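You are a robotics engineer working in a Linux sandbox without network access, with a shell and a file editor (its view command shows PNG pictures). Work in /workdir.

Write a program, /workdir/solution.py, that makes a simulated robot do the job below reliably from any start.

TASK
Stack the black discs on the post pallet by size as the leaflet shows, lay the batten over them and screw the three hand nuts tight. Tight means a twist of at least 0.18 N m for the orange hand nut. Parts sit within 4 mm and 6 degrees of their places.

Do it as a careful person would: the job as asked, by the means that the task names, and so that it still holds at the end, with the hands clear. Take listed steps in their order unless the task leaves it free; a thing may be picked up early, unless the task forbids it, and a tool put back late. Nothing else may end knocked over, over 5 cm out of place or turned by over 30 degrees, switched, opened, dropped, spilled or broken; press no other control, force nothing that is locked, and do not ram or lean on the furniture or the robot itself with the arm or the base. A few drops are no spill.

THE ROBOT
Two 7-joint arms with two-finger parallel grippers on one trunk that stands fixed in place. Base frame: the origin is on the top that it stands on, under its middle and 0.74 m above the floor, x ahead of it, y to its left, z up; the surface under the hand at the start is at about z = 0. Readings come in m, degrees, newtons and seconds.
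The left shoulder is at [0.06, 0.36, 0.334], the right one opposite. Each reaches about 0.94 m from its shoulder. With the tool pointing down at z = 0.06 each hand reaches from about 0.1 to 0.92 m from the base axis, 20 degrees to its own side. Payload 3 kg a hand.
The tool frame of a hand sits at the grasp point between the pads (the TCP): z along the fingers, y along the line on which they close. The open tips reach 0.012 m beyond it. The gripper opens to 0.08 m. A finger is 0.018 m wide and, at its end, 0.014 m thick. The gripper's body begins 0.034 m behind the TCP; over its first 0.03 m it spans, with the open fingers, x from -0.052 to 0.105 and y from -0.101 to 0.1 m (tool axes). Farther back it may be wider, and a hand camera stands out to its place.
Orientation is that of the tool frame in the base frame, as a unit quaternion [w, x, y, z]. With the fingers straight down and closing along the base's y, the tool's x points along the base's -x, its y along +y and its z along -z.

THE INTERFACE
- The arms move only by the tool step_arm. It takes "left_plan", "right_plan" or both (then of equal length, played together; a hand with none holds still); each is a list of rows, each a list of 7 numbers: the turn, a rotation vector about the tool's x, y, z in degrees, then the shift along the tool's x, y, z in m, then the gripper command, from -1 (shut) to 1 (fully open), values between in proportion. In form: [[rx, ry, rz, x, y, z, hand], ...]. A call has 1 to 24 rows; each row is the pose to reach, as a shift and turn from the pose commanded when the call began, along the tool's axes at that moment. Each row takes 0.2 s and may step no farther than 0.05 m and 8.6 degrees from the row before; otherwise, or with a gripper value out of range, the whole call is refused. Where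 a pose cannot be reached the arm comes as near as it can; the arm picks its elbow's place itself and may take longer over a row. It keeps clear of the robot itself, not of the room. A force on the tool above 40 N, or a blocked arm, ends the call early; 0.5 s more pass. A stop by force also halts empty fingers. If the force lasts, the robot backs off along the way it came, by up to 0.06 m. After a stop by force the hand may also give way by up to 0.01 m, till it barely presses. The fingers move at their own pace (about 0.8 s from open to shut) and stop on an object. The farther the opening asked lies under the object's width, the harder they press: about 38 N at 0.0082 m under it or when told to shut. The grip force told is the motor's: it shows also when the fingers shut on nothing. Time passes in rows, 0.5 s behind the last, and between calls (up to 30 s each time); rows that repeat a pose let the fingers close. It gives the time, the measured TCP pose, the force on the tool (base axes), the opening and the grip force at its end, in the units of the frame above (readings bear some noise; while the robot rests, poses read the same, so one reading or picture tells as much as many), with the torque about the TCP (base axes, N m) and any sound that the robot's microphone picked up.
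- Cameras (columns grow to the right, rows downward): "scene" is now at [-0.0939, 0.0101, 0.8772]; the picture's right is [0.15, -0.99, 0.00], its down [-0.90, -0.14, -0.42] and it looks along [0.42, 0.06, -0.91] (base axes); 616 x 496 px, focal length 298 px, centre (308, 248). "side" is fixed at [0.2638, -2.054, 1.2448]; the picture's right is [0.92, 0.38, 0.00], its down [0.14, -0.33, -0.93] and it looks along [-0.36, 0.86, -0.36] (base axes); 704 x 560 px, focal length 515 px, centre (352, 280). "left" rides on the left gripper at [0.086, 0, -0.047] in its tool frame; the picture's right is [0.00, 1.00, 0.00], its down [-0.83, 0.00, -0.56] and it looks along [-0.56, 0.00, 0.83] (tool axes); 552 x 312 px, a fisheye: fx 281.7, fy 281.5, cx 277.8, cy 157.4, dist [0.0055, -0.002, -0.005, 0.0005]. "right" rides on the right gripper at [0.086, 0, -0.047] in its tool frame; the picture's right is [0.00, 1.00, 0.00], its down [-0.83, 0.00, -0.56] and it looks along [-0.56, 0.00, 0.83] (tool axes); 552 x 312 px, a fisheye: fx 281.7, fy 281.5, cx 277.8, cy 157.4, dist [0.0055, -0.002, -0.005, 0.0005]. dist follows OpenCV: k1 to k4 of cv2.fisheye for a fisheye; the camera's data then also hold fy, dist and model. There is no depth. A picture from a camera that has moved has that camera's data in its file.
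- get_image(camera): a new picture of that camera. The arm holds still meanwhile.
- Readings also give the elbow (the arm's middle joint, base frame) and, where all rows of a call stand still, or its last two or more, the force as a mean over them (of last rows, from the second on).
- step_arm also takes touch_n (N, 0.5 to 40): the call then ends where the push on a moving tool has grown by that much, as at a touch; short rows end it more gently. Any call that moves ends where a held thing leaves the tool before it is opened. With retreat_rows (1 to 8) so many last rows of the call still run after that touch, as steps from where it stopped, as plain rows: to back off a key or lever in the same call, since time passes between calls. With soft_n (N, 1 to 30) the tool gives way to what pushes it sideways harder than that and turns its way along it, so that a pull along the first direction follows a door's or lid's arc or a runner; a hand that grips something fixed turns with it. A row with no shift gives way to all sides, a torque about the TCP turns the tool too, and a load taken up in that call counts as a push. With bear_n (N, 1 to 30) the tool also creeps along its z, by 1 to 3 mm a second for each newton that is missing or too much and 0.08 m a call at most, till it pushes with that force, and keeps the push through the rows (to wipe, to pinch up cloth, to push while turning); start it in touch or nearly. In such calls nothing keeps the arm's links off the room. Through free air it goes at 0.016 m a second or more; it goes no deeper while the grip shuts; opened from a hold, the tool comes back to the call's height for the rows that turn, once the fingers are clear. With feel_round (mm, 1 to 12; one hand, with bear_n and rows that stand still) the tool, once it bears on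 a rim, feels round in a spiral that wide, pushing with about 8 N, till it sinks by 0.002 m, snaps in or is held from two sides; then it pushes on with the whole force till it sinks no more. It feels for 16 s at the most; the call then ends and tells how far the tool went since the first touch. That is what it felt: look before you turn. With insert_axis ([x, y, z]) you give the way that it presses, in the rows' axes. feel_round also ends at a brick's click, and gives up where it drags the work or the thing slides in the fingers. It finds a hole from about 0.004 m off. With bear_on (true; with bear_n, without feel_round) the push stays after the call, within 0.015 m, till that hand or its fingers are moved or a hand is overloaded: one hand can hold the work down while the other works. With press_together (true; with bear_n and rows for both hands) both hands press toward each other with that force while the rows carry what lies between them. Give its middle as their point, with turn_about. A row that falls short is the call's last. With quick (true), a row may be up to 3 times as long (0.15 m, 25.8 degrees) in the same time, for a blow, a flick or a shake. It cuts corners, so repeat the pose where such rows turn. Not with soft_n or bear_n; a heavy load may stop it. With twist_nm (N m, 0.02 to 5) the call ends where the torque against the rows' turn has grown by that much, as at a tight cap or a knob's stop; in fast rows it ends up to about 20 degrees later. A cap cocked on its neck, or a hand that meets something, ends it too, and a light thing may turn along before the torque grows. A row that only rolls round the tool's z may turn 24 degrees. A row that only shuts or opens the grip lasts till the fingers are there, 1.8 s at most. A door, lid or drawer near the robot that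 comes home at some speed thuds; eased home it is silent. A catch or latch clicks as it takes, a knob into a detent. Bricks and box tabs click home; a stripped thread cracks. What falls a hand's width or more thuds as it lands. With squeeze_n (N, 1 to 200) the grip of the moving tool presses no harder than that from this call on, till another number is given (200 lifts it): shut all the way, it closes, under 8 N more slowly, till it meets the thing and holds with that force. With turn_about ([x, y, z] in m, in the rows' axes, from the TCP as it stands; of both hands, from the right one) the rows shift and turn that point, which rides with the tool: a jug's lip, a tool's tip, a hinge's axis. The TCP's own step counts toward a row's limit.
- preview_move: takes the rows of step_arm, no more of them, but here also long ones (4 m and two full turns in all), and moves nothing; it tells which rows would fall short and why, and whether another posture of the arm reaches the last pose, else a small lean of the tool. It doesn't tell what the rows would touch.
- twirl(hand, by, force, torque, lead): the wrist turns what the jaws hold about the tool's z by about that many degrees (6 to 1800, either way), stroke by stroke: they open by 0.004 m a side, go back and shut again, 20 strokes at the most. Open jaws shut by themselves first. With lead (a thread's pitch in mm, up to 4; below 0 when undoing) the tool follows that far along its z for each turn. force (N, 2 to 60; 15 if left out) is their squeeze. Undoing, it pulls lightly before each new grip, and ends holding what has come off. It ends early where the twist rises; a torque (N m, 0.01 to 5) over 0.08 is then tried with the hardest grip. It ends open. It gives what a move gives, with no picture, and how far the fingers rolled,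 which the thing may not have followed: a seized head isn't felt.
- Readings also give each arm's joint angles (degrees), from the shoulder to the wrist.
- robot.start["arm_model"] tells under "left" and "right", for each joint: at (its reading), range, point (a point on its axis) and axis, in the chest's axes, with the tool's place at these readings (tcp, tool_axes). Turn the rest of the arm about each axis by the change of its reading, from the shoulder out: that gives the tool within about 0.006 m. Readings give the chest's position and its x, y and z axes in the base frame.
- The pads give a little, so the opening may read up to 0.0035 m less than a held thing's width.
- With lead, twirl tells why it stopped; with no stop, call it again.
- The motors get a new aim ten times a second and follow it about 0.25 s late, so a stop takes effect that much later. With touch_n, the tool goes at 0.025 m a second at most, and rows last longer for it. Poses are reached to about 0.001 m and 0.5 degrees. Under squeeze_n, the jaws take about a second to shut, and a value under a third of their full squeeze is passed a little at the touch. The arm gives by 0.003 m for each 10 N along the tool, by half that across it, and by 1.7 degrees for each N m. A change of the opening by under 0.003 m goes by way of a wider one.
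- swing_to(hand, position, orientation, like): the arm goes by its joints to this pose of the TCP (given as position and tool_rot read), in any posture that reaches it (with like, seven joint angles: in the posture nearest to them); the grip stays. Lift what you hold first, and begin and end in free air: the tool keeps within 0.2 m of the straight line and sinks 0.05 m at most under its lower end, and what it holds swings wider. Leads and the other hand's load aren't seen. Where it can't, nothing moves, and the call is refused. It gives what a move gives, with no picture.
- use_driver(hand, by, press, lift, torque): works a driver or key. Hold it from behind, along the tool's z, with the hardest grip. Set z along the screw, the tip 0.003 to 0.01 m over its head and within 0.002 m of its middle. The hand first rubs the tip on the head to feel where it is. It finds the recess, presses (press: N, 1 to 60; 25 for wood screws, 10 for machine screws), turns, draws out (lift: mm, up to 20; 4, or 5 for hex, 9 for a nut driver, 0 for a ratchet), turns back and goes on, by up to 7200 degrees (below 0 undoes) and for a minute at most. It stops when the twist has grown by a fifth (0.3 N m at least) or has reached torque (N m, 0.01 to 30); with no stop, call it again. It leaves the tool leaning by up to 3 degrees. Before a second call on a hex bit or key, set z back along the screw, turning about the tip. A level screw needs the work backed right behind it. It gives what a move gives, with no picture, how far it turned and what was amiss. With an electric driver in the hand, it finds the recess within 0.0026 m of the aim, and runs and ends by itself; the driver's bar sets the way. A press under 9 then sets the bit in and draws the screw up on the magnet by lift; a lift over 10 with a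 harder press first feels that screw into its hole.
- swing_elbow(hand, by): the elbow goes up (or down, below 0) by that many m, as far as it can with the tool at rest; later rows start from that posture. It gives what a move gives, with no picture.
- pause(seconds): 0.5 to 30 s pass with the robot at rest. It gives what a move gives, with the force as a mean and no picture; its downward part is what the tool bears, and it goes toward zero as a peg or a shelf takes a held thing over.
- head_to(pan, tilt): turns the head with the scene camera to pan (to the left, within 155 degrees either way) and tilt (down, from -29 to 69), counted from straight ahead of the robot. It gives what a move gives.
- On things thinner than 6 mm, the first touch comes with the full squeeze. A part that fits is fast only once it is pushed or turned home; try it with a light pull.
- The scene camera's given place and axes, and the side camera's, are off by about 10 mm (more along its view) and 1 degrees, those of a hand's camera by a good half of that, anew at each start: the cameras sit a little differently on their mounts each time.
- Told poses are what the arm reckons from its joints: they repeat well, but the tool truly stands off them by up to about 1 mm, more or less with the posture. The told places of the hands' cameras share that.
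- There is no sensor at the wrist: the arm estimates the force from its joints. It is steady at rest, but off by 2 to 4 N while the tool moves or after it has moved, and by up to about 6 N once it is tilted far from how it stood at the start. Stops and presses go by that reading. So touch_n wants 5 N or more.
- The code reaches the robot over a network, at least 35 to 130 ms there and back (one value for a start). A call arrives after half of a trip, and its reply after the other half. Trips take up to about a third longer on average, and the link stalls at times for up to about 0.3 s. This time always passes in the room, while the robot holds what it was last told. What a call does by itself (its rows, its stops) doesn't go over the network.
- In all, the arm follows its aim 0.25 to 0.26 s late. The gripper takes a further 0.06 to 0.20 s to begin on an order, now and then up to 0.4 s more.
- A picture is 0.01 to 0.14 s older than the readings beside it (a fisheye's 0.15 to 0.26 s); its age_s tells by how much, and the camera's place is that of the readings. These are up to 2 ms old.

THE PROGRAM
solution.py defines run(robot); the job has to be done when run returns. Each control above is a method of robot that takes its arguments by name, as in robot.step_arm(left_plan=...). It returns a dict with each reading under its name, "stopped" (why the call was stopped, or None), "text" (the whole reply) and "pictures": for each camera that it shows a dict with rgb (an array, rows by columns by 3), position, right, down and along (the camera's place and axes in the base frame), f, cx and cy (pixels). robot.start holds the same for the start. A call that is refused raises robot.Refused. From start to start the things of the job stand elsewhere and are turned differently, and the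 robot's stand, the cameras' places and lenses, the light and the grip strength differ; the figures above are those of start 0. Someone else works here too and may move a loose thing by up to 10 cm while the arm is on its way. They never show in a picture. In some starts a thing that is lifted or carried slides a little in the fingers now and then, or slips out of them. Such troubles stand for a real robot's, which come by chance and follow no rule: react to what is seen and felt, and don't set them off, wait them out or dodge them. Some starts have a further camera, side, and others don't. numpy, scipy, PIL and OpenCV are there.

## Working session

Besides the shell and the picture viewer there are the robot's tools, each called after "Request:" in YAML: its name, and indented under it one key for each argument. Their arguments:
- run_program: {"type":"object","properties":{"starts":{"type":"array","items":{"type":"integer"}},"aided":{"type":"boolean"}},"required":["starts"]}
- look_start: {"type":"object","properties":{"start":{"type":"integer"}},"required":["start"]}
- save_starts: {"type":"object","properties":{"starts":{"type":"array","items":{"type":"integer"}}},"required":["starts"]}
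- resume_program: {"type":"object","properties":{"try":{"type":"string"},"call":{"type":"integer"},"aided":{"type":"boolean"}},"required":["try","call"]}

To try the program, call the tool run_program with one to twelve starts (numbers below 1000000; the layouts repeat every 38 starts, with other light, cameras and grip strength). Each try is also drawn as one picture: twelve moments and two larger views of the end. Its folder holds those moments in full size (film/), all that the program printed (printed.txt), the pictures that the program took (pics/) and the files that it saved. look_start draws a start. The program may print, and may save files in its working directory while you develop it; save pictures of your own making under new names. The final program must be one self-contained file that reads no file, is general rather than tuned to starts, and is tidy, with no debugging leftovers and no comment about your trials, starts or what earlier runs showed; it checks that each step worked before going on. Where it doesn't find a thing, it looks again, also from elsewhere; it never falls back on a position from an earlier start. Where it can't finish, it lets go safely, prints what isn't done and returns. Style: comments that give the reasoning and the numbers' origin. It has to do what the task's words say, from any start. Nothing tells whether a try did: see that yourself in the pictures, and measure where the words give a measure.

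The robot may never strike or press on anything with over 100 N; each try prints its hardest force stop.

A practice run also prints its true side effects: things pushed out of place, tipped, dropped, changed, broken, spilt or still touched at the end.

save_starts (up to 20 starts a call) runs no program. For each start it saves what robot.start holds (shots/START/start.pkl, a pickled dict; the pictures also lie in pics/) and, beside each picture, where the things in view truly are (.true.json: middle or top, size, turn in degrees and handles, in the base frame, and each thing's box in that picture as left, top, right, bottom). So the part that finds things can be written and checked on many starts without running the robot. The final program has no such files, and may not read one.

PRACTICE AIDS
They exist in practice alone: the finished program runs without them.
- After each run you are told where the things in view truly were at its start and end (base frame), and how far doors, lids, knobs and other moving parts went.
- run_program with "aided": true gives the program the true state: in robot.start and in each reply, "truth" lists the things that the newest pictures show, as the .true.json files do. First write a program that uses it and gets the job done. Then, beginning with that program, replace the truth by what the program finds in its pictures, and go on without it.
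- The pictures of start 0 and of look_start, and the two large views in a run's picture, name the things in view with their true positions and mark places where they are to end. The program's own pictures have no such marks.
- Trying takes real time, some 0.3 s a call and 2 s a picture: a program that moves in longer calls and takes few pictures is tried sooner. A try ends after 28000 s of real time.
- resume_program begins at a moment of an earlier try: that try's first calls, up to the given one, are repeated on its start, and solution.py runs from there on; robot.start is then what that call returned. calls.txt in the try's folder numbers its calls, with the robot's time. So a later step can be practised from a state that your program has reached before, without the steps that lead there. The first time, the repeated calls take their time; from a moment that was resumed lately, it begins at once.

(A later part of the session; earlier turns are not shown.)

Request:
run_program:
  starts: [13,14,15,16,17,18,19,20,21,22,23,24]
  aided: true

```text
start 13: the program ran to its end; ended at 84 s after 64 calls; force stops 0; side effects: none; picture: runs/008_start13/film.png
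truly, at the start (base frame, m): post pallet middle [0.426, -0.187, 0.062], turned -87.0 degrees; large black disc middle [0.147, 0.145, 0.01], turned -80.0 degrees; large black disc middle [0.377, -0.422, 0.01], turned 110.0 degrees; large black disc middle [0.49, 0.053, 0.01], turned -97.0 degrees; medium black disc middle [0.24, -0.505, 0.008], turned 163.0 degrees; medium black disc middle [0.253, 0.045, 0.008], turned -98.0 degrees; medium black disc middle [0.463, -0.482, 0.008], turned 106.0 degrees; medium black disc middle [0.444, 0.283, 0.008], turned -146.0 degrees; small black disc middle [0.378, 0.151, 0.006], turned 123.0 degrees; small black disc middle [0.386, -0.558, 0.006], turned -137.0 degrees; small black disc middle [0.477, -0.382, 0.006], turned -154.0 degrees; small black disc middle [0.493, 0.163, 0.006], turned -123.0 degrees; small black disc middle [0.329, -0.666, 0.006], turned -171.0 degrees; clamp batten middle [0.178, -0.079, 0.006], turned -18.0 degrees; orange hand nut middle [0.251, -0.175, 0.008], turned -80.0 degrees; orange hand nut middle [0.276, -0.403, 0.008], turned -94.0 degrees
truly, at the end (base frame, m): post pallet middle [0.426, -0.187, 0.062], turned -87.0 degrees; large black disc middle [0.147, 0.145, 0.01], turned -80.0 degrees; large black disc middle [0.377, -0.422, 0.01], turned 110.0 degrees; large black disc middle [0.49, 0.053, 0.01], turned -97.0 degrees; medium black disc middle [0.24, -0.505, 0.008], turned 163.0 degrees; medium black disc middle [0.253, 0.045, 0.008], turned -98.0 degrees; medium black disc middle [0.463, -0.482, 0.008], turned 106.0 degrees; small black disc middle [0.378, 0.151, 0.006], turned 123.0 degrees; small black disc middle [0.386, -0.558, 0.006], turned -137.0 degrees; small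 black disc middle [0.477, -0.382, 0.006], turned -154.0 degrees; small black disc middle [0.493, 0.163, 0.006], turned -123.0 degrees; small black disc middle [0.329, -0.666, 0.006], turned -171.0 degrees; clamp batten middle [0.178, -0.079, 0.006], turned -18.0 degrees; orange hand nut middle [0.251, -0.175, 0.008], turned -80.0 degrees; orange hand nut middle [0.276, -0.403, 0.008], turned -94.0 degrees; orange hand nut middle [0.18, 0.017, 0.008], turned -7.0 degrees

start 14: the program ran to its end; ended at 89 s after 64 calls; force stops 0; side effects: none; picture: runs/008_start14/film.png
truly, at the start (base frame, m): post pallet middle [0.38, 0.003, 0.062], turned -94.0 degrees; large black disc middle [0.204, 0.388, 0.01], turned -57.0 degrees; large black disc middle [0.386, -0.216, 0.01], turned -7.0 degrees; large black disc middle [0.477, 0.235, 0.01], turned 150.0 degrees; medium black disc middle [0.269, -0.338, 0.008], turned 137.0 degrees; medium black disc middle [0.339, 0.225, 0.008], turned 100.0 degrees; medium black disc middle [0.507, -0.273, 0.008], turned -76.0 degrees; medium black disc middle [0.393, 0.415, 0.008], turned -82.0 degrees; small black disc middle [0.389, 0.31, 0.006], turned 17.0 degrees; small black disc middle [0.383, -0.331, 0.006], turned -37.0 degrees; small black disc middle [0.509, -0.192, 0.006], turned -138.0 degrees; small black disc middle [0.505, 0.37, 0.006], turned 162.0 degrees; small black disc middle [0.582, -0.345, 0.006], turned 57.0 degrees; clamp batten middle [0.242, 0.088, 0.006], turned -94.0 degrees; orange hand nut middle [0.15, -0.057, 0.008], turned -170.0 degrees; orange hand nut middle [0.242, -0.105, 0.008], turned -76.0 degrees
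truly, at the end (base frame, m): post pallet middle [0.38, 0.003, 0.062], turned -94.0 degrees; large black disc middle [0.204, 0.388, 0.01], turned -57.0 degrees; large black disc middle [0.386, -0.216, 0.01], turned -7.0 degrees; large black disc middle [0.477, 0.235, 0.01], turned 150.0 degrees; medium black disc middle [0.269, -0.338, 0.008], turned 137.0 degrees; medium black disc middle [0.339, 0.225, 0.008], turned 100.0 degrees; medium black disc middle [0.507, -0.273, 0.008], turned -76.0 degrees; medium black disc middle [0.393, 0.415, 0.008], turned -82.0 degrees; small black disc middle [0.389, 0.31, 0.006], turned 17.0 degrees; small black disc middle [0.383, -0.331, 0.006], turned -37.0 degrees; small black disc middle [0.509, -0.192, 0.006], turned -138.0 degrees; small black disc middle [0.505, 0.37, 0.006], turned 162.0 degrees; small black disc middle [0.582, -0.345, 0.006], turned 57.0 degrees; clamp batten middle [0.242, 0.088, 0.006], turned -94.0 degrees; orange hand nut middle [0.15, -0.057, 0.008], turned -170.0 degrees; orange hand nut middle [0.242, -0.105, 0.008], turned -76.0 degrees

start 15: the program ran to its end; ended at 84 s after 64 calls; force stops 0; side effects: none; picture: runs/008_start15/film.png
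truly, at the start (base frame, m): post pallet middle [0.424, 0.203, 0.062], turned -104.0 degrees; large black disc middle [0.263, 0.07, 0.01], turned 103.0 degrees; large black disc middle [0.565, 0.461, 0.01], turned 118.0 degrees; medium black disc middle [0.072, -0.086, 0.008], turned 134.0 degrees; medium black disc middle [0.407, 0.427, 0.008], turned 134.0 degrees; medium black disc middle [0.532, -0.186, 0.008], turned 119.0 degrees; medium black disc middle [0.292, 0.662, 0.008], turned -149.0 degrees; small black disc middle [0.308, 0.561, 0.006], turned 160.0 degrees; small black disc middle [0.172, -0.003, 0.006], turned 179.0 degrees; small black disc middle [0.34, -0.116, 0.006], turned 136.0 degrees; small black disc middle [0.42, 0.516, 0.006], turned 23.0 degrees; small black disc middle [0.366, -0.303, 0.006], turned 102.0 degrees; clamp batten middle [0.142, 0.181, 0.006], turned 170.0 degrees; orange hand nut middle [0.148, 0.106, 0.008], turned -155.0 degrees; orange hand nut middle [0.359, -0.045, 0.008], turned -144.0 degrees; orange hand nut middle [0.282, 0.469, 0.008], turned -163.0 degrees
truly, at the end (base frame, m): post pallet middle [0.424, 0.203, 0.062], turned -104.0 degrees; large black disc middle [0.133, 0.531, 0.01], turned 39.0 degrees; large black disc middle [0.263, 0.07, 0.01], turned 103.0 degrees; large black disc middle [0.565, 0.461, 0.01], turned 118.0 degrees; medium black disc middle [0.072, -0.086, 0.008], turned 134.0 degrees; medium black disc middle [0.407, 0.427, 0.008], turned 134.0 degrees; medium black disc middle [0.532, -0.186, 0.008], turned 119.0 degrees; medium black disc middle [0.292, 0.662, 0.008], turned -149.0 degrees; small black disc middle [0.308, 0.561, 0.006], turned 160.0 degrees; small black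 disc middle [0.172, -0.003, 0.006], turned 179.0 degrees; small black disc middle [0.34, -0.116, 0.006], turned 136.0 degrees; small black disc middle [0.42, 0.516, 0.006], turned 23.0 degrees; small black disc middle [0.366, -0.303, 0.006], turned 102.0 degrees; clamp batten middle [0.142, 0.181, 0.006], turned 170.0 degrees; orange hand nut middle [0.148, 0.106, 0.008], turned -155.0 degrees; orange hand nut middle [0.359, -0.045, 0.008], turned -144.0 degrees

start 16: the program ran to its end; ended at 87 s after 64 calls; force stops 0; side effects: none; picture: runs/008_start16/film.png
truly, at the start (base frame, m): post pallet middle [0.396, 0.098, 0.062], turned -91.0 degrees; large black disc middle [0.167, 0.46, 0.01], turned 41.0 degrees; large black disc middle [0.379, -0.14, 0.01], turned 96.0 degrees; large black disc middle [0.493, 0.307, 0.01], turned 93.0 degrees; medium black disc middle [0.294, -0.158, 0.008], turned -1.0 degrees; medium black disc middle [0.299, 0.311, 0.008], turned -73.0 degrees; medium black disc middle [0.517, -0.258, 0.008], turned -171.0 degrees; medium black disc middle [0.292, 0.473, 0.008], turned 85.0 degrees; small black disc middle [0.41, 0.303, 0.006], turned -169.0 degrees; small black disc middle [0.351, -0.255, 0.006], turned 43.0 degrees; small black disc middle [0.46, -0.126, 0.006], turned -92.0 degrees; small black disc middle [0.399, 0.377, 0.006], turned -125.0 degrees; small black disc middle [0.417, -0.357, 0.006], turned 169.0 degrees; clamp batten middle [0.23, 0.115, 0.006], turned -68.0 degrees; leaflet middle [0.635, 0.017, 0.133], turned -89.0 degrees
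truly, at the end (base frame, m): post pallet middle [0.396, 0.098, 0.062], turned -91.0 degrees; large black disc middle [0.167, 0.46, 0.01], turned 41.0 degrees; large black disc middle [0.379, -0.14, 0.01], turned 96.0 degrees; large black disc middle [0.493, 0.307, 0.01], turned 93.0 degrees; medium black disc middle [0.294, -0.158, 0.008], turned -1.0 degrees; medium black disc middle [0.299, 0.311, 0.008], turned -73.0 degrees; medium black disc middle [0.517, -0.258, 0.008], turned -171.0 degrees; medium black disc middle [0.292, 0.473, 0.008], turned 85.0 degrees; small black disc middle [0.41, 0.303, 0.006], turned -169.0 degrees; small black disc middle [0.351, -0.255, 0.006], turned 43.0 degrees; small black disc middle [0.46, -0.126, 0.006], turned -92.0 degrees; small black disc middle [0.399, 0.377, 0.006], turned -125.0 degrees; small black disc middle [0.417, -0.357, 0.006], turned 169.0 degrees; clamp batten middle [0.23, 0.115, 0.006], turned -68.0 degrees; orange hand nut middle [0.086, -0.006, 0.008], turned -120.0 degrees; orange hand nut middle [0.152, -0.128, 0.008], turned -71.0 degrees

start 17: the program ran to its end; ended at 83 s after 64 calls; force stops 0; side effects: none; picture: runs/008_start17/film.png
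truly, at the start (base frame, m): post pallet middle [0.36, 0.144, 0.062], turned -92.0 degrees; large black disc middle [0.107, 0.499, 0.01], turned 96.0 degrees; large black disc middle [0.313, -0.072, 0.01], turned 107.0 degrees; large black disc middle [0.515, 0.327, 0.01], turned 80.0 degrees; medium black disc middle [0.266, -0.286, 0.008], turned 4.0 degrees; medium black disc middle [0.393, 0.374, 0.008], turned 139.0 degrees; medium black disc middle [0.551, -0.22, 0.008], turned -67.0 degrees; medium black disc middle [0.262, 0.609, 0.008], turned 114.0 degrees; small black disc middle [0.352, 0.454, 0.006], turned -22.0 degrees; small black disc middle [0.343, -0.185, 0.006], turned -140.0 degrees; small black disc middle [0.431, -0.066, 0.006], turned 41.0 degrees; small black disc middle [0.454, 0.549, 0.006], turned 149.0 degrees; small black disc middle [0.362, -0.282, 0.006], turned 135.0 degrees; clamp batten middle [0.185, 0.187, 0.006], turned 80.0 degrees; orange hand nut middle [0.228, -0.012, 0.008], turned -170.0 degrees; orange hand nut middle [0.181, -0.1, 0.008], turned -28.0 degrees
truly, at the end (base frame, m): post pallet middle [0.36, 0.144, 0.062], turned -92.0 degrees; large black disc middle [0.107, 0.499, 0.01], turned 96.0 degrees; large black disc middle [0.313, -0.072, 0.01], turned 107.0 degrees; large black disc middle [0.515, 0.327, 0.01], turned 80.0 degrees; medium black disc middle [0.266, -0.286, 0.008], turned 4.0 degrees; medium black disc middle [0.393, 0.374, 0.008], turned 139.0 degrees; medium black disc middle [0.551, -0.22, 0.008], turned -67.0 degrees; medium black disc middle [0.262, 0.609, 0.008], turned 114.0 degrees; small black disc middle [0.352, 0.454, 0.006], turned -22.0 degrees; small black disc middle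 [0.343, -0.185, 0.006], turned -140.0 degrees; small black disc middle [0.431, -0.066, 0.006], turned 41.0 degrees; small black disc middle [0.454, 0.549, 0.006], turned 149.0 degrees; small black disc middle [0.362, -0.282, 0.006], turned 135.0 degrees; clamp batten middle [0.185, 0.187, 0.006], turned 80.0 degrees; orange hand nut middle [0.228, -0.012, 0.008], turned -170.0 degrees; orange hand nut middle [0.181, -0.1, 0.008], turned -28.0 degrees

start 18: the program ran to its end; ended at 85 s after 64 calls; force stops 0; side effects: none; picture: runs/008_start18/film.png
truly, at the start (base frame, m): post pallet middle [0.373, 0.074, 0.062], turned -85.0 degrees; large black disc middle [0.18, 0.426, 0.01], turned -144.0 degrees; large black disc middle [0.378, -0.154, 0.01], turned 96.0 degrees; large black disc middle [0.485, 0.295, 0.01], turned 108.0 degrees; medium black disc middle [0.292, -0.215, 0.008], turned 163.0 degrees; medium black disc middle [0.388, 0.292, 0.008], turned 96.0 degrees; medium black disc middle [0.584, -0.274, 0.008], turned 173.0 degrees; medium black disc middle [0.409, 0.516, 0.008], turned -98.0 degrees; small black disc middle [0.497, 0.398, 0.006], turned 5.0 degrees; small black disc middle [0.454, -0.179, 0.006], turned -161.0 degrees; small black disc middle [0.542, -0.189, 0.006], turned 147.0 degrees; small black disc middle [0.635, 0.424, 0.006], turned -158.0 degrees; small black disc middle [0.326, -0.307, 0.006], turned -34.0 degrees; clamp batten middle [0.218, 0.154, 0.006], turned -90.0 degrees; orange hand nut middle [0.252, -0.044, 0.008], turned 89.0 degrees; orange hand nut middle [0.193, -0.129, 0.008], turned 78.0 degrees
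truly, at the end (base frame, m): post pallet middle [0.373, 0.074, 0.062], turned -85.0 degrees; large black disc middle [0.18, 0.426, 0.01], turned -144.0 degrees; large black disc middle [0.378, -0.154, 0.01], turned 96.0 degrees; large black disc middle [0.485, 0.295, 0.01], turned 108.0 degrees; medium black disc middle [0.292, -0.215, 0.008], turned 163.0 degrees; medium black disc middle [0.388, 0.292, 0.008], turned 96.0 degrees; medium black disc middle [0.584, -0.274, 0.008], turned 173.0 degrees; medium black disc middle [0.409, 0.516, 0.008], turned -98.0 degrees; small black disc middle [0.497, 0.398, 0.006], turned 5.0 degrees; small black disc middle [0.454, -0.179, 0.006], turned -161.0 degrees; small black disc middle [0.542, -0.189, 0.006], turned 147.0 degrees; small black disc middle [0.635, 0.424, 0.006], turned -158.0 degrees; small black disc middle [0.326, -0.307, 0.006], turned -34.0 degrees; clamp batten middle [0.218, 0.154, 0.006], turned -90.0 degrees; orange hand nut middle [0.252, -0.044, 0.008], turned 89.0 degrees; orange hand nut middle [0.193, -0.129, 0.008], turned 78.0 degrees

start 19: the program ran to its end; ended at 86 s after 64 calls; force stops 0; side effects: none; picture: runs/008_start19/film.png
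truly, at the start (base frame, m): post pallet middle [0.423, 0.098, 0.062], turned -73.0 degrees; large black disc middle [0.2, 0.495, 0.01], turned 38.0 degrees; large black disc middle [0.39, -0.141, 0.01], turned -22.0 degrees; large black disc middle [0.428, 0.33, 0.01], turned -80.0 degrees; medium black disc middle [0.279, -0.287, 0.008], turned 175.0 degrees; medium black disc middle [0.329, 0.335, 0.008], turned 76.0 degrees; medium black disc middle [0.654, -0.244, 0.008], turned -170.0 degrees; medium black disc middle [0.46, 0.534, 0.008], turned 8.0 degrees; small black disc middle [0.38, 0.458, 0.006], turned 94.0 degrees; small black disc middle [0.489, -0.212, 0.006], turned -166.0 degrees; small black disc middle [0.5, -0.109, 0.006], turned -91.0 degrees; small black disc middle [0.589, 0.427, 0.006], turned 162.0 degrees; small black disc middle [0.369, -0.327, 0.006], turned 89.0 degrees; clamp batten middle [0.231, 0.138, 0.006], turned -88.0 degrees; orange hand nut middle [0.214, -0.025, 0.008], turned -38.0 degrees; orange hand nut middle [0.201, -0.089, 0.008], turned 17.0 degrees
truly, at the end (base frame, m): post pallet middle [0.423, 0.098, 0.062], turned -73.0 degrees; large black disc middle [0.2, 0.495, 0.01], turned 38.0 degrees; large black disc middle [0.39, -0.141, 0.01], turned -22.0 degrees; large black disc middle [0.428, 0.33, 0.01], turned -80.0 degrees; medium black disc middle [0.279, -0.287, 0.008], turned 175.0 degrees; medium black disc middle [0.329, 0.335, 0.008], turned 76.0 degrees; medium black disc middle [0.654, -0.244, 0.008], turned -170.0 degrees; medium black disc middle [0.46, 0.534, 0.008], turned 8.0 degrees; small black disc middle [0.38, 0.458, 0.006], turned 94.0 degrees; small black disc middle [0.489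, -0.212, 0.006], turned -166.0 degrees; small black disc middle [0.5, -0.109, 0.006], turned -91.0 degrees; small black disc middle [0.589, 0.427, 0.006], turned 162.0 degrees; small black disc middle [0.369, -0.327, 0.006], turned 89.0 degrees; clamp batten middle [0.231, 0.138, 0.006], turned -88.0 degrees; orange hand nut middle [0.214, -0.025, 0.008], turned -38.0 degrees; orange hand nut middle [0.201, -0.089, 0.008], turned 17.0 degrees

start 20: the program ran to its end; ended at 85 s after 64 calls; force stops 0; side effects: none; picture: runs/008_start20/film.png
truly, at the start (base frame, m): post pallet middle [0.423, 0.015, 0.062], turned -91.0 degrees; large black disc middle [0.205, 0.332, 0.01], turned -171.0 degrees; large black disc middle [0.293, -0.162, 0.01], turned 91.0 degrees; large black disc middle [0.474, 0.242, 0.01], turned 114.0 degrees; medium black disc middle [0.318, -0.43, 0.008], turned -179.0 degrees; medium black disc middle [0.326, 0.258, 0.008], turned -159.0 degrees; medium black disc middle [0.541, -0.324, 0.008], turned -110.0 degrees; small black disc middle [0.364, 0.343, 0.006], turned -139.0 degrees; small black disc middle [0.371, -0.292, 0.006], turned 110.0 degrees; small black disc middle [0.392, -0.197, 0.006], turned -107.0 degrees; small black disc middle [0.483, 0.351, 0.006], turned -135.0 degrees; small black disc middle [0.284, -0.326, 0.006], turned -6.0 degrees; clamp batten middle [0.185, 0.017, 0.006], turned 63.0 degrees; orange hand nut middle [0.199, -0.221, 0.008], turned -144.0 degrees; orange hand nut middle [0.298, -0.238, 0.008], turned 73.0 degrees; leaflet middle [0.643, 0.048, 0.133], turned -88.0 degrees
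truly, at the end (base frame, m): post pallet middle [0.423, 0.015, 0.062], turned -91.0 degrees; large black disc middle [0.205, 0.332, 0.01], turned -171.0 degrees; large black disc middle [0.293, -0.162, 0.01], turned 91.0 degrees; large black disc middle [0.474, 0.242, 0.01], turned 114.0 degrees; medium black disc middle [0.318, -0.43, 0.008], turned -179.0 degrees; medium black disc middle [0.326, 0.258, 0.008], turned -159.0 degrees; medium black disc middle [0.541, -0.324, 0.008], turned -110.0 degrees; medium black disc middle [0.172, 0.421, 0.008], turned -2.0 degrees; small black disc middle [0.364, 0.343, 0.006], turned -139.0 degrees; small black disc middle [0.371, -0.292, 0.006], turned 110.0 degrees; small black disc middle [0.392, -0.197, 0.006], turned -107.0 degrees; small black disc middle [0.483, 0.351, 0.006], turned -135.0 degrees; small black disc middle [0.284, -0.326, 0.006], turned -6.0 degrees; clamp batten middle [0.185, 0.017, 0.006], turned 63.0 degrees; orange hand nut middle [0.199, -0.221, 0.008], turned -144.0 degrees; orange hand nut middle [0.298, -0.238, 0.008], turned 73.0 degrees

start 21: the program ran to its end; ended at 83 s after 64 calls; force stops 0; side effects: none; picture: runs/008_start21/film.png
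truly, at the start (base frame, m): post pallet middle [0.43, 0.08, 0.062], turned -91.0 degrees; large black disc middle [0.317, -0.144, 0.01], turned -85.0 degrees; large black disc middle [0.494, 0.292, 0.01], turned 150.0 degrees; medium black disc middle [0.282, -0.255, 0.008], turned -12.0 degrees; medium black disc middle [0.389, 0.329, 0.008], turned -127.0 degrees; medium black disc middle [0.56, -0.136, 0.008], turned 8.0 degrees; medium black disc middle [0.389, 0.497, 0.008], turned 120.0 degrees; small black disc middle [0.389, 0.414, 0.006], turned -179.0 degrees; small black disc middle [0.398, -0.254, 0.006], turned 172.0 degrees; small black disc middle [0.435, -0.154, 0.006], turned -111.0 degrees; small black disc middle [0.497, 0.465, 0.006], turned -131.0 degrees; small black disc middle [0.537, -0.378, 0.006], turned -110.0 degrees; clamp batten middle [0.315, 0.087, 0.006], turned -87.0 degrees; orange hand nut middle [0.147, 0.101, 0.008], turned -150.0 degrees; orange hand nut middle [0.138, -0.013, 0.008], turned -58.0 degrees; orange hand nut middle [0.29, 0.361, 0.008], turned -23.0 degrees
truly, at the end (base frame, m): post pallet middle [0.43, 0.08, 0.062], turned -91.0 degrees; large black disc middle [0.177, 0.472, 0.01], turned 174.0 degrees; large black disc middle [0.317, -0.144, 0.01], turned -85.0 degrees; large black disc middle [0.494, 0.292, 0.01], turned 150.0 degrees; medium black disc middle [0.282, -0.255, 0.008], turned -12.0 degrees; medium black disc middle [0.389, 0.329, 0.008], turned -127.0 degrees; medium black disc middle [0.56, -0.136, 0.008], turned 8.0 degrees; medium black disc middle [0.389, 0.497, 0.008], turned 120.0 degrees; small black disc middle [0.389, 0.414, 0.006], turned -179.0 degrees; small black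 disc middle [0.398, -0.254, 0.006], turned 172.0 degrees; small black disc middle [0.435, -0.154, 0.006], turned -111.0 degrees; small black disc middle [0.497, 0.465, 0.006], turned -131.0 degrees; small black disc middle [0.537, -0.378, 0.006], turned -110.0 degrees; clamp batten middle [0.315, 0.087, 0.006], turned -87.0 degrees; orange hand nut middle [0.147, 0.101, 0.008], turned -150.0 degrees; orange hand nut middle [0.138, -0.013, 0.008], turned -58.0 degrees

start 22: the program ran to its end; ended at 82 s after 64 calls; force stops 0; side effects: none; picture: runs/008_start22/film.png
truly, at the start (base frame, m): post pallet middle [0.401, 0.081, 0.062], turned -101.0 degrees; large black disc middle [0.385, -0.171, 0.01], turned -155.0 degrees; large black disc middle [0.498, 0.362, 0.01], turned -147.0 degrees; medium black disc middle [0.398, 0.307, 0.008], turned 101.0 degrees; medium black disc middle [0.609, -0.154, 0.008], turned 75.0 degrees; small black disc middle [0.347, 0.407, 0.006], turned -129.0 degrees; small black disc middle [0.299, -0.135, 0.006], turned 150.0 degrees; small black disc middle [0.508, -0.161, 0.006], turned -147.0 degrees; small black disc middle [0.519, 0.498, 0.006], turned -61.0 degrees; small black disc middle [0.295, -0.361, 0.006], turned 138.0 degrees; clamp batten middle [0.191, 0.18, 0.006], turned -78.0 degrees; leaflet middle [0.671, 0.117, 0.133], turned -90.0 degrees
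truly, at the end (base frame, m): post pallet middle [0.401, 0.081, 0.062], turned -101.0 degrees; large black disc middle [0.241, 0.47, 0.01], turned -13.0 degrees; large black disc middle [0.385, -0.171, 0.01], turned -155.0 degrees; large black disc middle [0.498, 0.362, 0.01], turned -147.0 degrees; medium black disc middle [0.17, -0.259, 0.008], turned -148.0 degrees; medium black disc middle [0.398, 0.307, 0.008], turned 101.0 degrees; medium black disc middle [0.609, -0.154, 0.008], turned 75.0 degrees; small black disc middle [0.347, 0.407, 0.006], turned -129.0 degrees; small black disc middle [0.299, -0.135, 0.006], turned 150.0 degrees; small black disc middle [0.508, -0.161, 0.006], turned -147.0 degrees; small black disc middle [0.295, -0.361, 0.006], turned 138.0 degrees; clamp batten middle [0.191, 0.18, 0.006], turned -78.0 degrees; orange hand nut middle [0.185, -0.03, 0.008], turned 155.0 degrees; orange hand nut middle [0.118, -0.03, 0.008], turned 97.0 degrees; orange hand nut middle [0.249, 0.376, 0.008], turned 22.0 degrees

start 23: the program ran to its end; ended at 85 s after 64 calls; force stops 0; side effects: none; picture: runs/008_start23/film.png
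truly, at the start (base frame, m): post pallet middle [0.364, 0.021, 0.062], turned -80.0 degrees; large black disc middle [0.254, 0.383, 0.01], turned -39.0 degrees; large black disc middle [0.367, -0.209, 0.01], turned 63.0 degrees; large black disc middle [0.483, 0.247, 0.01], turned 132.0 degrees; medium black disc middle [0.229, -0.211, 0.008], turned -101.0 degrees; medium black disc middle [0.333, 0.234, 0.008], turned 89.0 degrees; medium black disc middle [0.5, -0.341, 0.008], turned -139.0 degrees; medium black disc middle [0.428, 0.4, 0.008], turned 78.0 degrees; small black disc middle [0.356, 0.326, 0.006], turned 159.0 degrees; small black disc middle [0.292, -0.365, 0.006], turned 5.0 degrees; small black disc middle [0.509, -0.088, 0.006], turned 117.0 degrees; small black disc middle [0.568, 0.251, 0.006], turned 64.0 degrees; small black disc middle [0.469, -0.433, 0.006], turned 120.0 degrees; clamp batten middle [0.134, 0.044, 0.006], turned 119.0 degrees; orange hand nut middle [0.226, -0.139, 0.008], turned 51.0 degrees; orange hand nut middle [0.289, 0.304, 0.008], turned -20.0 degrees
truly, at the end (base frame, m): post pallet middle [0.364, 0.021, 0.062], turned -80.0 degrees; large black disc middle [0.254, 0.383, 0.01], turned -39.0 degrees; large black disc middle [0.367, -0.209, 0.01], turned 63.0 degrees; large black disc middle [0.483, 0.247, 0.01], turned 132.0 degrees; medium black disc middle [0.229, -0.211, 0.008], turned -101.0 degrees; medium black disc middle [0.333, 0.234, 0.008], turned 89.0 degrees; medium black disc middle [0.5, -0.341, 0.008], turned -139.0 degrees; medium black disc middle [0.428, 0.4, 0.008], turned 78.0 degrees; small black disc middle [0.356, 0.326, 0.006], turned 159.0 degrees; small black disc middle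 [0.292, -0.365, 0.006], turned 5.0 degrees; small black disc middle [0.509, -0.088, 0.006], turned 117.0 degrees; small black disc middle [0.568, 0.251, 0.006], turned 64.0 degrees; small black disc middle [0.469, -0.433, 0.006], turned 120.0 degrees; clamp batten middle [0.134, 0.044, 0.006], turned 119.0 degrees; orange hand nut middle [0.226, -0.139, 0.008], turned 51.0 degrees; orange hand nut middle [0.113, -0.137, 0.008], turned 54.0 degrees

start 24: the program ran to its end; ended at 84 s after 64 calls; force stops 0; side effects: none; picture: runs/008_start24/film.png
truly, at the start (base frame, m): post pallet middle [0.33, 0.15, 0.062], turned -90.0 degrees; large black disc middle [0.25, -0.06, 0.01], turned -24.0 degrees; large black disc middle [0.452, 0.288, 0.01], turned 83.0 degrees; medium black disc middle [0.161, -0.161, 0.008], turned -84.0 degrees; medium black disc middle [0.298, 0.346, 0.008], turned 74.0 degrees; medium black disc middle [0.501, -0.147, 0.008], turned 160.0 degrees; medium black disc middle [0.342, 0.559, 0.008], turned 114.0 degrees; small black disc middle [0.287, 0.431, 0.006], turned 60.0 degrees; small black disc middle [0.251, -0.193, 0.006], turned -35.0 degrees; small black disc middle [0.454, 0.021, 0.006], turned 125.0 degrees; small black disc middle [0.419, 0.401, 0.006], turned -91.0 degrees; small black disc middle [0.337, -0.279, 0.006], turned 32.0 degrees; clamp batten middle [0.193, 0.2, 0.006], turned -82.0 degrees; orange hand nut middle [0.224, 0.024, 0.008], turned -73.0 degrees; orange hand nut middle [0.145, -0.029, 0.008], turned 40.0 degrees; leaflet middle [0.612, 0.164, 0.133], turned -91.0 degrees
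truly, at the end (base frame, m): post pallet middle [0.33, 0.15, 0.062], turned -90.0 degrees; large black disc middle [0.181, 0.492, 0.01], turned -135.0 degrees; large black disc middle [0.25, -0.06, 0.01], turned -24.0 degrees; large black disc middle [0.452, 0.288, 0.01], turned 83.0 degrees; medium black disc middle [0.161, -0.161, 0.008], turned -84.0 degrees; medium black disc middle [0.298, 0.346, 0.008], turned 74.0 degrees; medium black disc middle [0.501, -0.147, 0.008], turned 160.0 degrees; medium black disc middle [0.342, 0.559, 0.008], turned 114.0 degrees; small black disc middle [0.287, 0.431, 0.006], turned 60.0 degrees; small black disc middle [0.251, -0.193, 0.006], turned -35.0 degrees; small black disc middle [0.454, 0.021, 0.006], turned 125.0 degrees; small black disc middle [0.419, 0.401, 0.006], turned -91.0 degrees; small black disc middle [0.337, -0.279, 0.006], turned 32.0 degrees; clamp batten middle [0.193, 0.2, 0.006], turned -82.0 degrees; orange hand nut middle [0.224, 0.024, 0.008], turned -73.0 degrees; orange hand nut middle [0.145, -0.029, 0.008], turned 40.0 degrees
```

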